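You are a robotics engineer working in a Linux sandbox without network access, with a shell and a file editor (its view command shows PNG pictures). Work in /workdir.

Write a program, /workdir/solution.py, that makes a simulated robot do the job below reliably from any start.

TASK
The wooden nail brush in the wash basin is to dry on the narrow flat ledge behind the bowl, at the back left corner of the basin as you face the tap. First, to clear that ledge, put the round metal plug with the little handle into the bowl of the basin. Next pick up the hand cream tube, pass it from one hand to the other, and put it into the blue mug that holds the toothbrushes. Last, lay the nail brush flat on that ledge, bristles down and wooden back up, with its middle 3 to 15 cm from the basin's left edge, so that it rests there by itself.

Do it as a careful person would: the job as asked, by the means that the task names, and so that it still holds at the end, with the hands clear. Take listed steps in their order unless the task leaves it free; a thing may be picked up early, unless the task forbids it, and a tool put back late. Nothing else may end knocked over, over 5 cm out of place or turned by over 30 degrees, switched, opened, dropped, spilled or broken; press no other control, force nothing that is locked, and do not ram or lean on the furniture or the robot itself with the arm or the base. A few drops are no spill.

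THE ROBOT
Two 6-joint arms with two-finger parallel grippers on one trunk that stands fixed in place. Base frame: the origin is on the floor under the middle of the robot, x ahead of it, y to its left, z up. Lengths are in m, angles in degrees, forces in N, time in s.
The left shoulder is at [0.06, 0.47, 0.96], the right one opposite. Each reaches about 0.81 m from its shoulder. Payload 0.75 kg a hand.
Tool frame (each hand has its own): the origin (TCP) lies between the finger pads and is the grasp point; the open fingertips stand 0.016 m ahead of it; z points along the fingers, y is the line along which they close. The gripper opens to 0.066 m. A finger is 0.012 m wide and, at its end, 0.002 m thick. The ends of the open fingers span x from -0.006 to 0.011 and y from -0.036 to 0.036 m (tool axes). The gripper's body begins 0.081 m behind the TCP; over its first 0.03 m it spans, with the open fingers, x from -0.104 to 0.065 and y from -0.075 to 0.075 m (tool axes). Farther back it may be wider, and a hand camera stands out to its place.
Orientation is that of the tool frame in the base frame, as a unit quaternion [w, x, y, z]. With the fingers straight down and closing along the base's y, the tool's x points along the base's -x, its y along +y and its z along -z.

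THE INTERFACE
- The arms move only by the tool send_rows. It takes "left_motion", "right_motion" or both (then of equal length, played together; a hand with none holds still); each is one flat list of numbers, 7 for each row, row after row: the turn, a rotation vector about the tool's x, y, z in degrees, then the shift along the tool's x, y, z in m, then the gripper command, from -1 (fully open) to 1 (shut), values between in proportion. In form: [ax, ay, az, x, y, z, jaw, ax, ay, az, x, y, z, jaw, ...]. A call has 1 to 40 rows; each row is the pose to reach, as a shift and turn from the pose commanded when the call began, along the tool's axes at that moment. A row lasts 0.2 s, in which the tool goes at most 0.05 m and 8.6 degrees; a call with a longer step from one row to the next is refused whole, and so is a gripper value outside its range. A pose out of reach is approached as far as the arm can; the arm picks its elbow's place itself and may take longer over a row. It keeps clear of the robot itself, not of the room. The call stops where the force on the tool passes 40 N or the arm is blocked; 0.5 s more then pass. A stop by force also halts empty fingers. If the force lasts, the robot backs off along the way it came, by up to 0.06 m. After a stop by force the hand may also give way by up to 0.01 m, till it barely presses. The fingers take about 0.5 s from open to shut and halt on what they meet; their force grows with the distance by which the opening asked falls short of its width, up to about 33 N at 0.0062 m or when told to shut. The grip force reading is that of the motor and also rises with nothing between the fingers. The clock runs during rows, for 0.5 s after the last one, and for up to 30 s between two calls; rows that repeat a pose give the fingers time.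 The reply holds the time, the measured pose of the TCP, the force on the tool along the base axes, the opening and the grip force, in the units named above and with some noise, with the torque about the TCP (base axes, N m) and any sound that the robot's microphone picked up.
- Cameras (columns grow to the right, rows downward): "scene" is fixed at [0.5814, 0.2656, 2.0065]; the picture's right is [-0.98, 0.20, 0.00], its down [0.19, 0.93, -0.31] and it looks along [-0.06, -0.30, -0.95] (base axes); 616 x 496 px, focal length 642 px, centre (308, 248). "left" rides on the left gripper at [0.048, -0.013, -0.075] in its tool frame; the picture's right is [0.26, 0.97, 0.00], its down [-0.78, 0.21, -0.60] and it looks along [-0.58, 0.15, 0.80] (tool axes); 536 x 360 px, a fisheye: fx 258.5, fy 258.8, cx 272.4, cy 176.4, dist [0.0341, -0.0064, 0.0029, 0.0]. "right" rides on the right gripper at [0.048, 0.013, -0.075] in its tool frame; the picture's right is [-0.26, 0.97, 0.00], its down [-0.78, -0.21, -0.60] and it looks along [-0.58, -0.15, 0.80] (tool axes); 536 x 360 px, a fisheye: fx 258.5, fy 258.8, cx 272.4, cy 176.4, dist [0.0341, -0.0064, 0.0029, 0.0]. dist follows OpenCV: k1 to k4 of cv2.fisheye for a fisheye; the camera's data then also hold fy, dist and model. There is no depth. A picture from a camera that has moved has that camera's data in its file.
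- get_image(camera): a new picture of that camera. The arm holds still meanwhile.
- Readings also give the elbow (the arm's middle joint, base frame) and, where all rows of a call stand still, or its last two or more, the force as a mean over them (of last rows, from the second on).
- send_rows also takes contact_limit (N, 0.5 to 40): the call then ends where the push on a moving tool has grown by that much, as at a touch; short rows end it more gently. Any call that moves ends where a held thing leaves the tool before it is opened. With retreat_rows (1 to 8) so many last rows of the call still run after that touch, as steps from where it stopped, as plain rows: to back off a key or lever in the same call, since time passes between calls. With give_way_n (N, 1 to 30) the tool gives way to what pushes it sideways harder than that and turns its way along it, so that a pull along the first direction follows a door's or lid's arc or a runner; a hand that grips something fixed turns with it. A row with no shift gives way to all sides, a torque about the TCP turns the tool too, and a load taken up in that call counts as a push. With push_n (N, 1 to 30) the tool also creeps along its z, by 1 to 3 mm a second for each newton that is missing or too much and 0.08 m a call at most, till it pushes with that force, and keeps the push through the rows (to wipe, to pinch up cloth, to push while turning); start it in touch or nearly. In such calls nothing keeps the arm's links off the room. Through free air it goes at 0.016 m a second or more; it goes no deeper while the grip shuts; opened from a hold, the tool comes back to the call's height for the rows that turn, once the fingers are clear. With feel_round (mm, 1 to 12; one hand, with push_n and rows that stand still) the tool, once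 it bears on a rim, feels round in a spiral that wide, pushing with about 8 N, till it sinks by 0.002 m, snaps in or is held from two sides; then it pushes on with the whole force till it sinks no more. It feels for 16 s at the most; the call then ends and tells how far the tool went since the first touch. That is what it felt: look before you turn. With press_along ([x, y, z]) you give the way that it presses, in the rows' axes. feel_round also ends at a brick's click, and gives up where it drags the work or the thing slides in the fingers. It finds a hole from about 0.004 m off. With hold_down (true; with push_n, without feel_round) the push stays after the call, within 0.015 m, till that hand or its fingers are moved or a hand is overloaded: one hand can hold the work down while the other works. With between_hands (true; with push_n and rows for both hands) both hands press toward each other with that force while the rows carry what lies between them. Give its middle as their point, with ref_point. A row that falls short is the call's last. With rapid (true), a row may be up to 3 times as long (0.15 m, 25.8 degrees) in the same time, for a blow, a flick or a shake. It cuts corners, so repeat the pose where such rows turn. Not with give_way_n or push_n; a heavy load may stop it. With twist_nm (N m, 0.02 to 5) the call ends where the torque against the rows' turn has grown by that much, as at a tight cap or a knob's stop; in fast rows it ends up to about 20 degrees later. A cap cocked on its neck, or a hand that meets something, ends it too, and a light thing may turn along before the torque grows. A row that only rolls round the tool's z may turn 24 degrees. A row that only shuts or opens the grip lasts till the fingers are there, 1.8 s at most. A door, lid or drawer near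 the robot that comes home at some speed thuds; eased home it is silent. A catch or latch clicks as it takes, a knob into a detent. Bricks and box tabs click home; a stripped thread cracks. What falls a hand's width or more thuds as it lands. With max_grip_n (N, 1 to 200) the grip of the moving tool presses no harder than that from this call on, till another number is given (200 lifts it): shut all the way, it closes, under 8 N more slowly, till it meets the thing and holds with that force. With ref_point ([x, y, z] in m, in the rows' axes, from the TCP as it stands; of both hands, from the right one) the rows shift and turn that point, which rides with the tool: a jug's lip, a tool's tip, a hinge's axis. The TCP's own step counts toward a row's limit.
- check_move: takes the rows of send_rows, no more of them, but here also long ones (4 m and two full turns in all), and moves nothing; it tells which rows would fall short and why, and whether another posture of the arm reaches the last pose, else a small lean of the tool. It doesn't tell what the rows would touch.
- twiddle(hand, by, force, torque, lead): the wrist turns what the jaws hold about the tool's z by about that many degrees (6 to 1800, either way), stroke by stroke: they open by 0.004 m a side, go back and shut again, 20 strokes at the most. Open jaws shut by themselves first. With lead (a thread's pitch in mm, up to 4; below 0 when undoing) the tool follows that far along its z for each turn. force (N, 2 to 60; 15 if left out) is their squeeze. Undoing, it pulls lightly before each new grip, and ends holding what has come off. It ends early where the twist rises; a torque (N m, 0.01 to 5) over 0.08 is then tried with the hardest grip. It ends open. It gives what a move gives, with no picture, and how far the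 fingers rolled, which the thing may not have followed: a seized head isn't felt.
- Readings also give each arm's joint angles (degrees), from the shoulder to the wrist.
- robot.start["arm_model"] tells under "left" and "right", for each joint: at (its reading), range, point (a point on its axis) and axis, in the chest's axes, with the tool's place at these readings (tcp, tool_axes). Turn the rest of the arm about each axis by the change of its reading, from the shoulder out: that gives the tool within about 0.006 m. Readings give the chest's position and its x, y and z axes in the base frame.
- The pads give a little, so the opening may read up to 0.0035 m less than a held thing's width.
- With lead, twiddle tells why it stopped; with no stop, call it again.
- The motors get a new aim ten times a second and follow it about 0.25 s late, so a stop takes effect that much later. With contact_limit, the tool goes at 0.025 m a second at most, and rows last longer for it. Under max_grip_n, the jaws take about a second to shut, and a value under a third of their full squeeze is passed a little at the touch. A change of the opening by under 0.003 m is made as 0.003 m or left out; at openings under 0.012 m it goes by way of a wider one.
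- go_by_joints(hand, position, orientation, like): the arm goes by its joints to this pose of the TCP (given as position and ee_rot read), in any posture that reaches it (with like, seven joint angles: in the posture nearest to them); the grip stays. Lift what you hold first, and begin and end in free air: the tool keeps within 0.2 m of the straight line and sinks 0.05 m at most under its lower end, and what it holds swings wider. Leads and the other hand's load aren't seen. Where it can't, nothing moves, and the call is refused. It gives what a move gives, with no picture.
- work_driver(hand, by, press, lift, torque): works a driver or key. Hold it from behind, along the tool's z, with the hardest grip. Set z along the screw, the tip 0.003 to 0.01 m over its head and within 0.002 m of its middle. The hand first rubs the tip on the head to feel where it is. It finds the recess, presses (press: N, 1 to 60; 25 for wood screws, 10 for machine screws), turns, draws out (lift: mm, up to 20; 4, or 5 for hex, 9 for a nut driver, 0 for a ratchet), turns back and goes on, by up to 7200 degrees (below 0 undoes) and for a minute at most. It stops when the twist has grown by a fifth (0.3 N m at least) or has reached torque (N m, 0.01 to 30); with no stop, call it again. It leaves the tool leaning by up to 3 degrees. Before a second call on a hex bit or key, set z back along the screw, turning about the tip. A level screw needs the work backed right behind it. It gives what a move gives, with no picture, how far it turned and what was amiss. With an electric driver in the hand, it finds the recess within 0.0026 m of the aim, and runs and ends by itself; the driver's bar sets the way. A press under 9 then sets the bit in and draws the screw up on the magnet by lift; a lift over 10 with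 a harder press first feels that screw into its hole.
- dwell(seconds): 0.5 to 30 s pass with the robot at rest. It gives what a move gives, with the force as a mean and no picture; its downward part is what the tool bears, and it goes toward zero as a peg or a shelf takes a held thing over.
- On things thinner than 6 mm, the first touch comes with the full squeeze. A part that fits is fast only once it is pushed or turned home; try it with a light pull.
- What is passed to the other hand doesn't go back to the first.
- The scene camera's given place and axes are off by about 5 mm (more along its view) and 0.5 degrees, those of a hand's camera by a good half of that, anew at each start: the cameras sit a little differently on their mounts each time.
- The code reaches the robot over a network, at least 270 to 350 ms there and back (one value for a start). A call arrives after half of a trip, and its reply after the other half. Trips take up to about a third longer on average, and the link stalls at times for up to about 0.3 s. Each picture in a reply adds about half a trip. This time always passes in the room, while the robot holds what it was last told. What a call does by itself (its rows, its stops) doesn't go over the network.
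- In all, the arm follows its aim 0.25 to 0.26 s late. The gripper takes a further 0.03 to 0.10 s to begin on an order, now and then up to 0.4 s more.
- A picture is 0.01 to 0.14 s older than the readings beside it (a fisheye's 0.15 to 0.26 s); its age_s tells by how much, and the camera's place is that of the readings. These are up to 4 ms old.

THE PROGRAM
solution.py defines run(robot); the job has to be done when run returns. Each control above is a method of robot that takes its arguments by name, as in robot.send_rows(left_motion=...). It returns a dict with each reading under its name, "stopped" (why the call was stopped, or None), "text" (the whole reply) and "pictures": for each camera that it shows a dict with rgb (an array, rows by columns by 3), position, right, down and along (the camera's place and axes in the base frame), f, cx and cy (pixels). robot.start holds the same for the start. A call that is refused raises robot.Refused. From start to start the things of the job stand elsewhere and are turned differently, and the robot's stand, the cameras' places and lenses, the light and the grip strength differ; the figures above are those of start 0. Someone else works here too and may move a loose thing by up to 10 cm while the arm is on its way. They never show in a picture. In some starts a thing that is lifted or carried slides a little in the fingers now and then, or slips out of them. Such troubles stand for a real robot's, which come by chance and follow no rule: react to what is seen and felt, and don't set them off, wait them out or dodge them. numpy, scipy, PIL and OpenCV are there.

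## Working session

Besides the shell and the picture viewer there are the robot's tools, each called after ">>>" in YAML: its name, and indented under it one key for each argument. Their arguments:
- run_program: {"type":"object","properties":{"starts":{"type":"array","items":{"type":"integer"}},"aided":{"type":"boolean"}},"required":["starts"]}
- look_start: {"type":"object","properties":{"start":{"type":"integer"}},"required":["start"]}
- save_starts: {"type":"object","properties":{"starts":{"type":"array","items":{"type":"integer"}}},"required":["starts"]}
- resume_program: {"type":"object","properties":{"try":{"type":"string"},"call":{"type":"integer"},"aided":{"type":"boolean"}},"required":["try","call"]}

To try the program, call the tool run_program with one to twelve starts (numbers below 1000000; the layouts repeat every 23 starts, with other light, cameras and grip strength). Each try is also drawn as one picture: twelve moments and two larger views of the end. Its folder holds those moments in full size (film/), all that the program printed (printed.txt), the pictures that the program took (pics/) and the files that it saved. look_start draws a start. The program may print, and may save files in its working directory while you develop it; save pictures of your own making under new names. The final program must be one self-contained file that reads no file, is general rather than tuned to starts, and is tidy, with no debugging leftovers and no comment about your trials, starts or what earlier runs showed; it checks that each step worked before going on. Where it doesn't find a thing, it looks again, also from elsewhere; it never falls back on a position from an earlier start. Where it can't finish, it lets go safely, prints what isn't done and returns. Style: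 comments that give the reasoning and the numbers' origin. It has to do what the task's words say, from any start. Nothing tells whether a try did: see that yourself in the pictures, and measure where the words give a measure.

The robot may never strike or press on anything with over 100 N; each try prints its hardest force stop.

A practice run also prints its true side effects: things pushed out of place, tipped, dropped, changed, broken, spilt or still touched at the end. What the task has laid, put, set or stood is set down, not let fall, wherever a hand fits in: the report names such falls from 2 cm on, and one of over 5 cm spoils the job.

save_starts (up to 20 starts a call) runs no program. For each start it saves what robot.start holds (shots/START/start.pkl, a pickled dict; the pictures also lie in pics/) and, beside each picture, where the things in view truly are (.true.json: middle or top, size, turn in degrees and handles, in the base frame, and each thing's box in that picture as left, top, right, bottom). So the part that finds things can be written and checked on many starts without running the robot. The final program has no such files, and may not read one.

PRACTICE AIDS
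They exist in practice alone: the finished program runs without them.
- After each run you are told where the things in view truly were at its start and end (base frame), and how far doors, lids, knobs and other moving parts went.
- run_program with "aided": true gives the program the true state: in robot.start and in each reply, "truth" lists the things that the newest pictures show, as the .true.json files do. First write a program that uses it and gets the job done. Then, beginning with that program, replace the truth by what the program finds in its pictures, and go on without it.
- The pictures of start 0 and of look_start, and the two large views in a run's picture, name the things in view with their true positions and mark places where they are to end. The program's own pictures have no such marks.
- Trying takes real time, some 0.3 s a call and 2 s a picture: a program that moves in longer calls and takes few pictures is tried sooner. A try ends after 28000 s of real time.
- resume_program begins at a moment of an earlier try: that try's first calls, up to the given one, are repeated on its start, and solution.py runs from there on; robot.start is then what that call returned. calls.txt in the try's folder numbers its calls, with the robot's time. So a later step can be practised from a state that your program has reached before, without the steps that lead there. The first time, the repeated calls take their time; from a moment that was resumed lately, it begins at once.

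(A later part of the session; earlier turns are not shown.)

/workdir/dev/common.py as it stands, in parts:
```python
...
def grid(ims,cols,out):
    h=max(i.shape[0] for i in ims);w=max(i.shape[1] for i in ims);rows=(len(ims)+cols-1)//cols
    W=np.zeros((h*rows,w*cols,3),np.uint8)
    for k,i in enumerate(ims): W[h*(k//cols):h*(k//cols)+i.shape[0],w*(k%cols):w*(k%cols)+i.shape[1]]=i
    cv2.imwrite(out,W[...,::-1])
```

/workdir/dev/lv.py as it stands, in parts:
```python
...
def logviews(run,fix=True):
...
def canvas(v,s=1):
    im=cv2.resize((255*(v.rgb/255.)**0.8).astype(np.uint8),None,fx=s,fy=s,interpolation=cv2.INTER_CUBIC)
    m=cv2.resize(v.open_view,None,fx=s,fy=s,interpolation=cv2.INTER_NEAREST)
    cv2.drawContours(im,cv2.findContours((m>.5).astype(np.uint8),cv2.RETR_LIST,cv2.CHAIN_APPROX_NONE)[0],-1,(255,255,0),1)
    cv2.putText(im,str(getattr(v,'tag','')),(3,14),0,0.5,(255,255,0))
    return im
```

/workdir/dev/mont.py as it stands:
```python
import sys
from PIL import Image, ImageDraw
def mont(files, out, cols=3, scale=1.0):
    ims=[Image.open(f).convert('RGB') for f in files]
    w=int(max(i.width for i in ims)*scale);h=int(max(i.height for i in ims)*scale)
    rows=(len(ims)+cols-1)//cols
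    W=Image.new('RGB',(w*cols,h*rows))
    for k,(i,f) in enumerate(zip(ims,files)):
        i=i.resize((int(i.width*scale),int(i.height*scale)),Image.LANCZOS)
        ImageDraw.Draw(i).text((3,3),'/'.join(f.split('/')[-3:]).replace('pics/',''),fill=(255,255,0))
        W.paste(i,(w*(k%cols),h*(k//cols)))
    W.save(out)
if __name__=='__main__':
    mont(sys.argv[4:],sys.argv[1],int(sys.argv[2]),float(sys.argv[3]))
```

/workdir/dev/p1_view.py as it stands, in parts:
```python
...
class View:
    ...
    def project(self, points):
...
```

View /tmp/a.png

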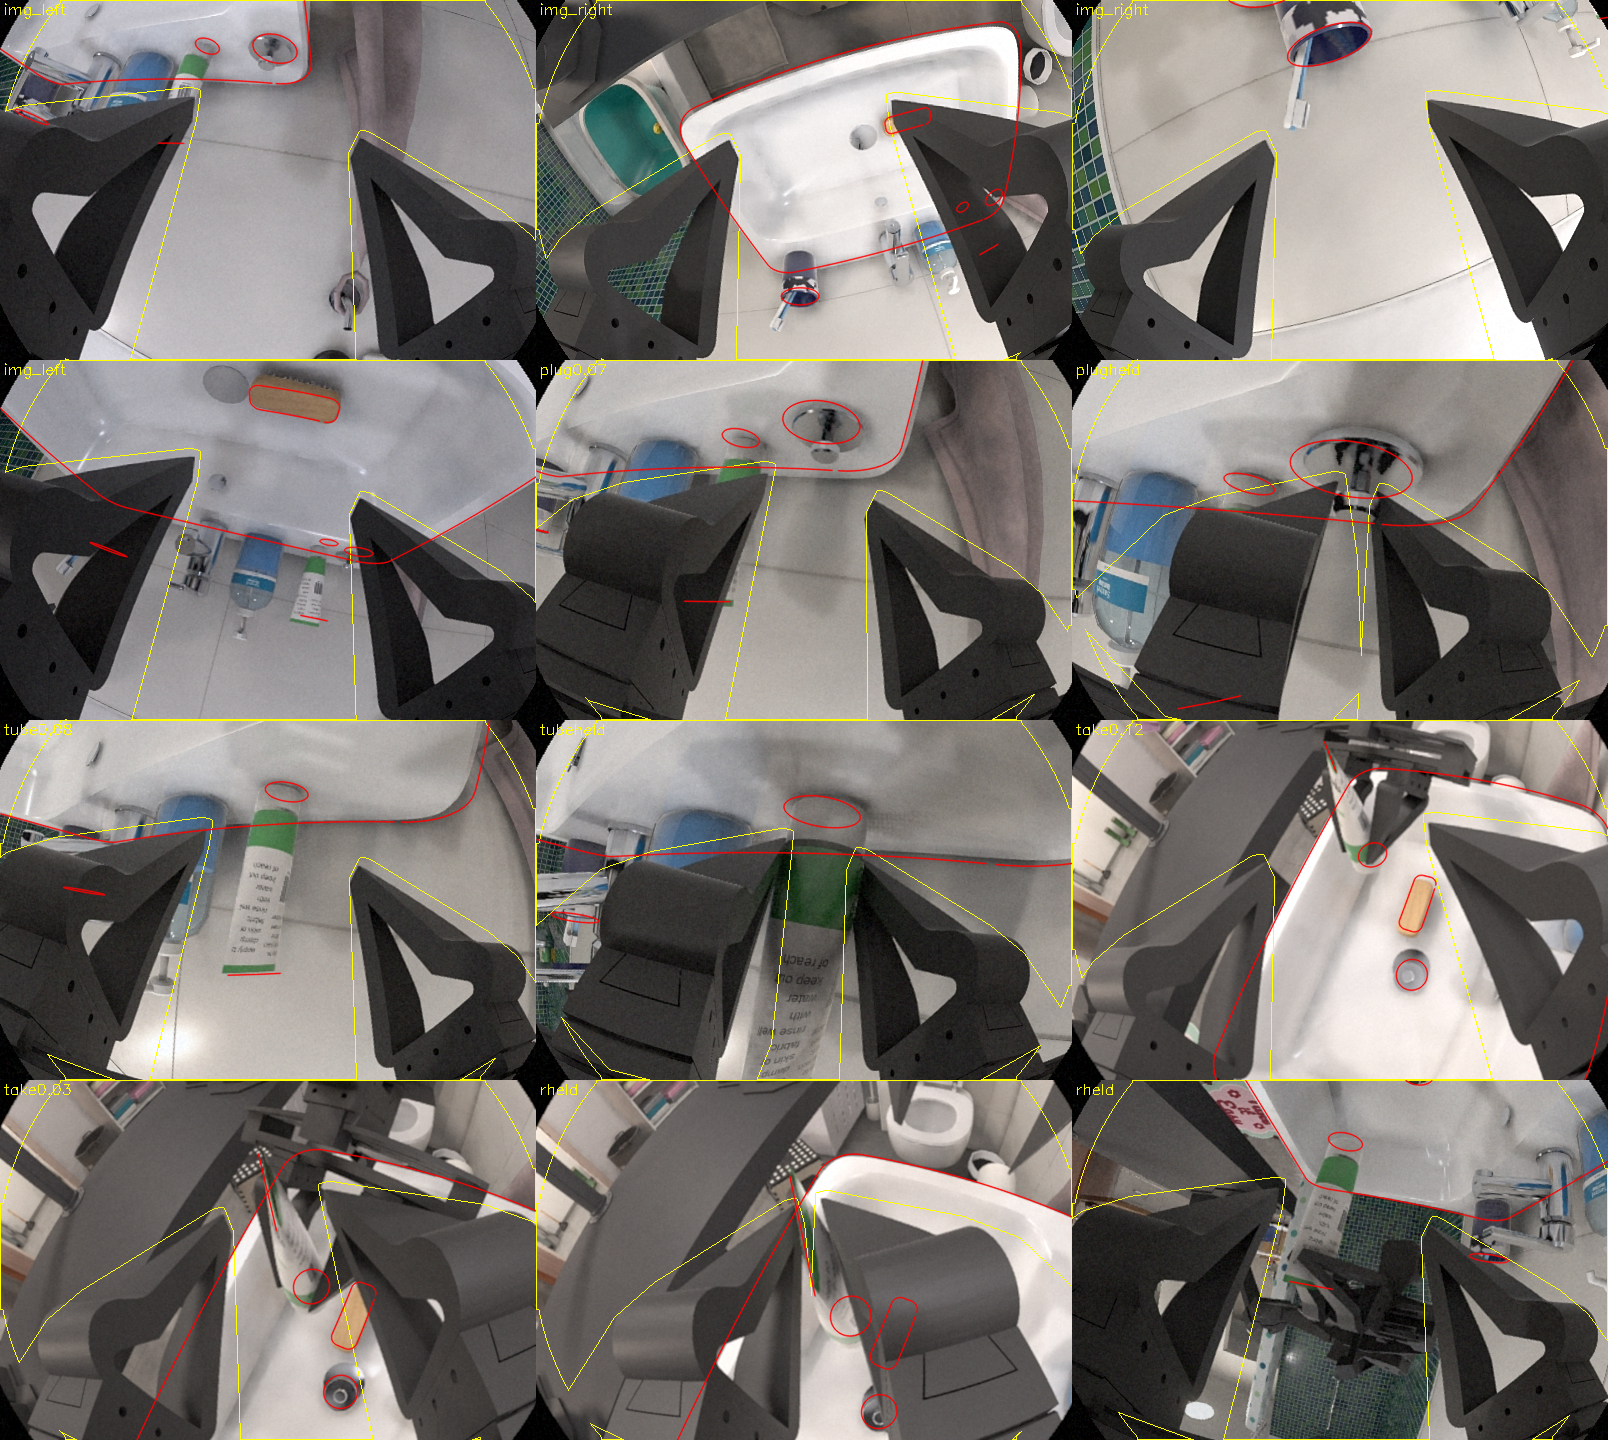

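```bash
cd /workdir/dev
cat > t8.py <<'EOF'
from lv import *
from scipy.optimize import minimize
from scipy.ndimage import binary_fill_holes
V=[v for v in logviews('004_start7',False) if v.cam=='left']
V=[V[i] for i in (1,2,5,7,10,11)]+[v for v in logviews('003_start0',False) if v.cam=='right'][4:6]
M=[]
for v in V:
    g=cv2.GaussianBlur(v.rgb.max(2).astype(np.float32),(0,0),1); m=(g<0.38*np.percentile(g,70)).astype(np.uint8)
    m=cv2.morphologyEx(m,cv2.MORPH_OPEN,np.ones((5,5),np.uint8)); M.append(binary_fill_holes(m))
Z=[0.019,-0.002,-0.025,-0.038,-0.052,-0.075]
x0=np.array([[-1,8,2],[-5,11,12],[-9,14,24],[-12,16,32],[-16,16,34],[-30,16,36]],float)
def mask(v,X):
    h=np.zeros((360,536),np.uint8); zz=np.linspace(Z[0],Z[-1],13)
    a,b,c=[np.interp(-zz,-np.array(Z),X[:,k]) for k in range(3)]
    for side in(-1,1):
        S=np.stack([np.c_[x,side*(v.w/2+y),zz] for x,y in((a,0*c),(b,0*c),(b,c),(a,c))],1)
        px=v.project(v.tool(S)).round().astype(np.int32)
        for i in range(12): cv2.fillConvexPoly(h,cv2.convexHull(px[i:i+2].reshape(-1,2)),1)
    return h>0
rr,cc=np.indices((360,536)); ok=(np.hypot(cc-272,rr-176)<270)&(rr>95)
def cost(x):
    X=x.reshape(-1,3)*1e-3; t=0
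    for v,m in zip(V,M):
        h=mask(v,X); t+=((h&~m&ok).sum()+1.5*(m&~h&ok).sum())
    return t/1e3+0.01*((x-x0.ravel())**2).sum()
r=minimize(cost,x0.ravel(),method='Powell',options=dict(xtol=.05,maxiter=4)); X=r.x.reshape(-1,3); print(X.round(1),r.fun)
ims=[]
for v in V[:5]+V[-1:]:
    v.open_view=1-mask(v,X*1e-3).astype(np.float32); ims.append(canvas(v))
grid(ims,3,'/tmp/a.png')
EOF
time python3 t8.py
```

```text
[[ -0.2   6.5   1.3]
 [ -5.1  10.6  11.8]
 [-10.3  13.5  25.4]
 [-13.1  19.2  45. ]
 [-14.6  16.8  39.2]
 [-21.8   7.5  37.3]] 92.96023307324994
real	0m2.358s
user	0m2.426s
sys	0m0.095s
```

View /tmp/a.png

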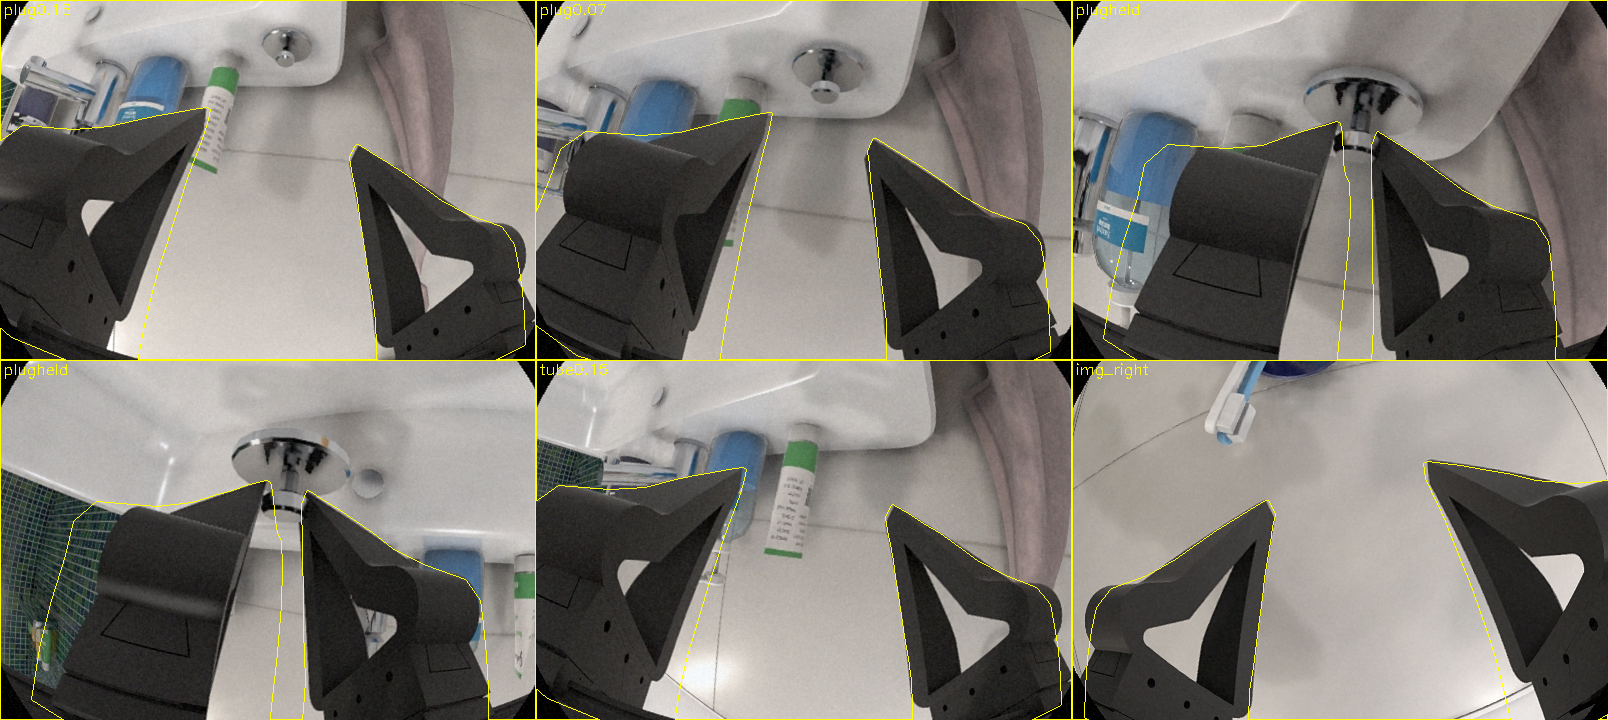

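```bash
cd /workdir; ls -la . dev runs; cat dev/p0_head.py dev/p1_view.py
```

```text
.:
total 36
drwxr-xr-x  7 agent agent 4096 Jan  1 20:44 .
drwxr-xr-x 22 root  root  4096 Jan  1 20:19 ..
drwxr-xr-x  2 agent agent 4096 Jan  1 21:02 dev
drwxr-xr-x  2 agent agent 4096 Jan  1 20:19 pics
drwxr-xr-x  7 agent agent 4096 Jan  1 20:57 runs
drwxr-xr-x 42 agent agent 4096 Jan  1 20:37 shots
-rw-r--r--  1 agent agent 5522 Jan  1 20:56 solution.py
drwxr-xr-x  3 agent agent 4096 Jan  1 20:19 start0

dev:
total 88
drwxr-xr-x 2 agent agent 4096 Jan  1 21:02 .
drwxr-xr-x 7 agent agent 4096 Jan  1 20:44 ..
-rw-r--r-- 1 agent agent 2259 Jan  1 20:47 common.py
-rw-r--r-- 1 agent agent 1958 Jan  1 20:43 e1.py
-rw-r--r-- 1 agent agent 5243 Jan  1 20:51 e2.py
-rw-r--r-- 1 agent agent 1512 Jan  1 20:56 e3.py
-rw-r--r-- 1 agent agent 4010 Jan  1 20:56 explib.py
-rw-r--r-- 1 agent agent 1865 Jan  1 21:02 lv.py
-rw-r--r-- 1 agent agent  674 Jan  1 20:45 mont.py
-rw-r--r-- 1 agent agent 2774 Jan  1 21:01 p0_head.py
-rw-r--r-- 1 agent agent 6913 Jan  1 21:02 p1_view.py
-rw-r--r-- 1 agent agent 1312 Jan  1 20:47 t1.py
-rw-r--r-- 1 agent agent 1108 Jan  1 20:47 t2.py
-rw-r--r-- 1 agent agent  996 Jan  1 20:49 t3.py
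-rw-r--r-- 1 agent agent 1536 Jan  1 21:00 t4.py
-rw-r--r-- 1 agent agent  916 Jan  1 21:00 t5.py
-rw-r--r-- 1 agent agent 1958 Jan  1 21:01 t6.py
-rw-r--r-- 1 agent agent  869 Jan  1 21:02 t7.py
-rw-r--r-- 1 agent agent 1544 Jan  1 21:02 t8.py

runs:
total 28
drwxr-xr-x 7 agent agent 4096 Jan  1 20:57 .
drwxr-xr-x 7 agent agent 4096 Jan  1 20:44 ..
drwxr-xr-x 4 agent agent 4096 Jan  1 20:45 003_start0
drwxr-xr-x 4 agent agent 4096 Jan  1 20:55 004_start7
drwxr-xr-x 4 agent agent 4096 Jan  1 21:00 005_start1
drwxr-xr-x 4 agent agent 4096 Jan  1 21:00 005_start11
drwxr-xr-x 4 agent agent 4096 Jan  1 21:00 005_start7
import itertools
from functools import cached_property

import cv2
import numpy as np
from scipy.spatial import cKDTree
from scipy.spatial.transform import Rotation

UP = np.array([0.0, 0.0, 1.0])


# ---------------------------------------------------------------- geometry

def turn(vector):
    """Rotation matrices for rotation vectors in degrees."""
    return Rotation.from_rotvec(np.array(vector, float), degrees=True).as_matrix()


def turn_of(matrix):
    return Rotation.from_matrix(matrix).as_rotvec(degrees=True)


def about_y(angle):
    c, s = np.cos(np.radians(angle)), np.sin(np.radians(angle))
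    return np.array([[c, 0, s], [0, 1, 0], [-s, 0, c]])


def about_z(angle):
    c, s = np.cos(np.radians(angle)), np.sin(np.radians(angle))
    return np.array([[c, -s, 0], [s, c, 0], [0, 0, 1]])


def unit(vector):
    return vector / (np.linalg.norm(vector, axis=-1, keepdims=True) + 1e-12)


def angle_between(a, b):
    return np.degrees(np.arccos(np.clip(unit(a) @ unit(b), -1, 1)))


def heading_of(vector):
    return np.degrees(np.arctan2(vector[1], vector[0]))


def wrap(angle, period=360):
    return (angle + period / 2) % period - period / 2


class Pose:
    """A place p and axes R (columns); poses chain with @."""

    def __init__(self, p, R=np.eye(3)):
        self.p, self.R = np.array(p, float), np.array(R, float)

    def __matmul__(self, other):
        return Pose(self.p + self.R @ other.p, self.R @ other.R)

    def __add__(self, shift):
        return Pose(self.p + shift, self.R)

    def __call__(self, points):
        return np.asarray(points, float) @ self.R.T + self.p

    def inverse(self):
        return Pose(-self.R.T @ self.p, self.R.T)

    def back(self, distance):
        """The same pose, drawn back along its own z."""
        return self + -distance * self.R[:, 2]


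def search(score, start, spread, rounds=18, crowd=150):
    """Maximise score (rows of numbers -> values) by drawing ever closer round the best fifth."""
    random = np.random.default_rng(0)
    mean, cover = np.array(start, float), np.diag(np.square(np.array(spread, float)))
    best, best_value = mean, score(mean[None])[0]
    floor = cover * 1e-6
    for _ in range(rounds):
        rows = mean + random.standard_normal((crowd, len(mean))) @ np.linalg.cholesky(cover + floor).T
        values = score(rows)
        order = np.argsort(-values)[:crowd // 5]
        if values[order[0]] > best_value:
            best, best_value = rows[order[0]], values[order[0]]
        weights = np.log(len(order) + 1) - np.log(np.arange(1, len(order) + 1))
        weights /= weights.sum()
        steps = rows[order] - mean
        cover = 0.3 * cover + 0.7 * (steps.T * weights) @ steps
        mean = mean + weights @ steps
    return best, best_value


# ---------------------------------------------------------------- pictures

# A hull round one finger: tool x, distance outward from its pad, tool z. Traced in hand pictures.
FINGER_HULL = np.array([[0.0, 0.0, 0.016], [0.011, 0.0, 0.016], [0.011, 0.003, 0.016], [0.0, 0.003, 0.016],
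                        [0.021, 0.030, -0.034], [0.022, 0.036, -0.045], [0.022, 0.0, -0.045],
                        [-0.006, 0.036, -0.045], [-0.030, 0.0, -0.068], [-0.030, 0.040, -0.068],
                        [0.022, 0.040, -0.068], [0.022, 0.0, -0.068]])

# The outline of the two open fingertips as the left camera sees them (tool frame; the right
# camera sees the mirror image): along the top edge, across the tip, back along the pad.
TIP_OUTLINES = np.array([
    [[0.0118, -0.0468, -0.0037], [0.0068, -0.0348, 0.0219], [-0.0020, -0.0338, 0.0180], [-0.0046, -0.0338, -0.0180]],
    [[0.0118, 0.0452, -0.0016], [0.0079, 0.0342, 0.0190], [-0.0002, 0.0322, 0.0151], [-0.0065, 0.0322, -0.0138]]])


class View:
    """One picture, with the camera that took it."""

    def __init__(self, picture):
        self.rgb = np.ascontiguousarray(picture["rgb"])
        axes = np.column_stack([picture["right"], picture["down"], picture["along"]])
        self.camera = Pose(picture["position"], Rotation.from_matrix(axes).as_matrix())
        self.focal = np.array([picture["f"], picture.get("fy", picture["f"])])
        self.centre = np.array([picture["cx"], picture["cy"]])
        self.fisheye = np.array(picture["dist"]) if picture.get("model") == "fisheye" else None
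        self.open_view = np.ones(self.rgb.shape[:2], np.float32)
        self.tool = None
        self.blurred = {}

    def bend(self, angle):
        square = angle * angle
        k = self.fisheye
        return angle * (1 + square * (k[0] + square * (k[1] + square * (k[2] + square * k[3]))))

    def project(self, points):
        x, y, z = np.moveaxis((points - self.camera.p) @ self.camera.R, -1, 0).astype(np.float32)
        if self.fisheye is None:
            scale = 1 / np.maximum(z, 1e-3)
        else:
            radius = np.hypot(x, y) + 1e-9
            scale = self.bend(np.arctan2(radius, z)) / radius
        return np.stack([x * scale, y * scale], -1) * self.focal + self.centre

    def rays(self, pixels):
        flat = (np.asarray(pixels, float) - self.centre) / self.focal
        if self.fisheye is not None:
            bent = np.linalg.norm(flat, axis=-1, keepdims=True) + 1e-9
            angle = bent
            for _ in range(8):
                angle = angle * bent / self.bend(angle)
            flat = flat * np.tan(np.minimum(angle, 1.5)) / bent
        return unit(np.concatenate([flat, np.ones_like(flat[..., :1])], -1)) @ self.camera.R.T

    def on_level(self, pixels, z):
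        rays = self.rays(pixels)
        return self.camera.p + rays * ((z - self.camera.p[2]) / rays[..., 2:])

    def read(self, layer, pixels):
        """The values of a picture-sized layer at pixels (rows, points, 2); 0 outside."""
        return cv2.remap(layer, pixels.astype(np.float32), None, cv2.INTER_LINEAR)

    def layer(self, name, blur):
        if (name, blur) not in self.blurred:
            self.blurred[name, blur] = cv2.GaussianBlur(getattr(self, name), (0, 0), blur)
        return self.blurred[name, blur]

    @cached_property
    def light(self):
        """Log brightness, so that a contrast is the same number in any light."""
        return np.log(self.rgb.mean(2, dtype=np.float32) + 12)

    def hide_fingers(self, opening):
        """Mask out the hand's own fingers and the black corners of the fisheye."""
        hidden = np.zeros(self.rgb.shape[:2], np.uint8)
        for side in (-1, 1):
            hull = (FINGER_HULL + [0, opening / 2, 0]) * [1, side, 1]
            pixels = self.project(self.tool(hull)).round().astype(np.int32)
            cv2.fillConvexPoly(hidden, cv2.convexHull(pixels), 1)
        rows, columns = np.indices(hidden.shape)
        hidden[np.hypot(columns - self.centre[0], rows - self.centre[1]) > 278] = 1
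        self.open_view = 1 - cv2.dilate(hidden, np.ones((5, 5), np.uint8)).astype(np.float32)

    def mount_shift(self, side):
        """Where the hand camera truly sits (a shift in tool axes), from the open fingertips.

        Also gives the share of their outline that stood out, from 0 to 1."""
        along = np.linspace(0.08, 0.92, 8)[:, None, None, None]
        outline = TIP_OUTLINES * [1, side, 1]
        points = self.tool(outline[:, :-1] + along * np.diff(outline, axis=1)).reshape(-1, 3)
        ahead = self.tool(outline[:, :-1] + (along + 0.02) * np.diff(outline, axis=1)).reshape(-1, 3)
        outward = unit(self.project(ahead) - self.project(points))[:, ::-1] * [1, -1] * side
        outward *= np.tile(np.repeat([1, -1], 3), 8)[:, None]
        shift = np.zeros(3)
        for reach, spread in ((4.0, 0.003), (1.5, 0.001)):
            light = self.layer("light", reach / 2)

            def contrast(shifts):
                pixels = self.project(points - (shifts @ self.tool.R.T)[:, None])
                step = self.read(light, pixels + reach * outward) - self.read(light, pixels - reach * outward)
                return np.tanh(step / 0.7).mean(1)

            shift, value = search(contrast, shift, [spread] * 3, rounds=12)
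        return shift, value

    def room_turn(self, room, doubt=3.0):
        """The turn that takes the camera's axes as read to its true ones.

        The arm's readings are degrees off, but tile joints and the edges of the basin run along
        the room's axes: the plane through the camera and such a line holds one of those axes."""
        grey = cv2.GaussianBlur(self.light, (0, 0), 0.9)
        grey = np.clip((grey - np.percentile(grey, 99)) * 170 + 250, 0, 255).astype(np.uint8)
        lines = cv2.createLineSegmentDetector(cv2.LSD_REFINE_ADV, 0.8, 0.6, 1.0).detect(grey)[0]
        if lines is None:
            return np.eye(3)
        ends = lines.reshape(-1, 2, 2)
        length = np.linalg.norm(ends[:, 1] - ends[:, 0], axis=1)
        run = ends[:, :1] + np.linspace(0, 1, 7)[None, :, None] * (ends[:, 1:] - ends[:, :1])
        keep = (length > 12) & (self.read(self.open_view, run).mean(1) > 0.8)
        rays, length = self.rays(ends[keep]), length[keep]
        normals = unit(np.cross(rays[:, 0], rays[:, 1]))
        # A line's direction is good to about a pixel over its length.
        slack = np.hypot(0.008, 0.7 / length)

        def agreement(turns, widen):
            miss = np.abs(normals @ (turn(-turns) @ room)).min(-1)
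            fit = np.exp(-0.5 * miss ** 2 / (slack ** 2 + widen ** 2))
            return fit @ np.minimum(length / 30, 2) - 0.5 * (turns ** 2).sum(1) / doubt ** 2

        best = search(lambda turns: agreement(turns, 0.015), np.zeros(3), [doubt] * 3, 8, 400)[0]
        return turn(search(lambda turns: agreement(turns, 0.0), best, [0.7] * 3, 10)[0])
```

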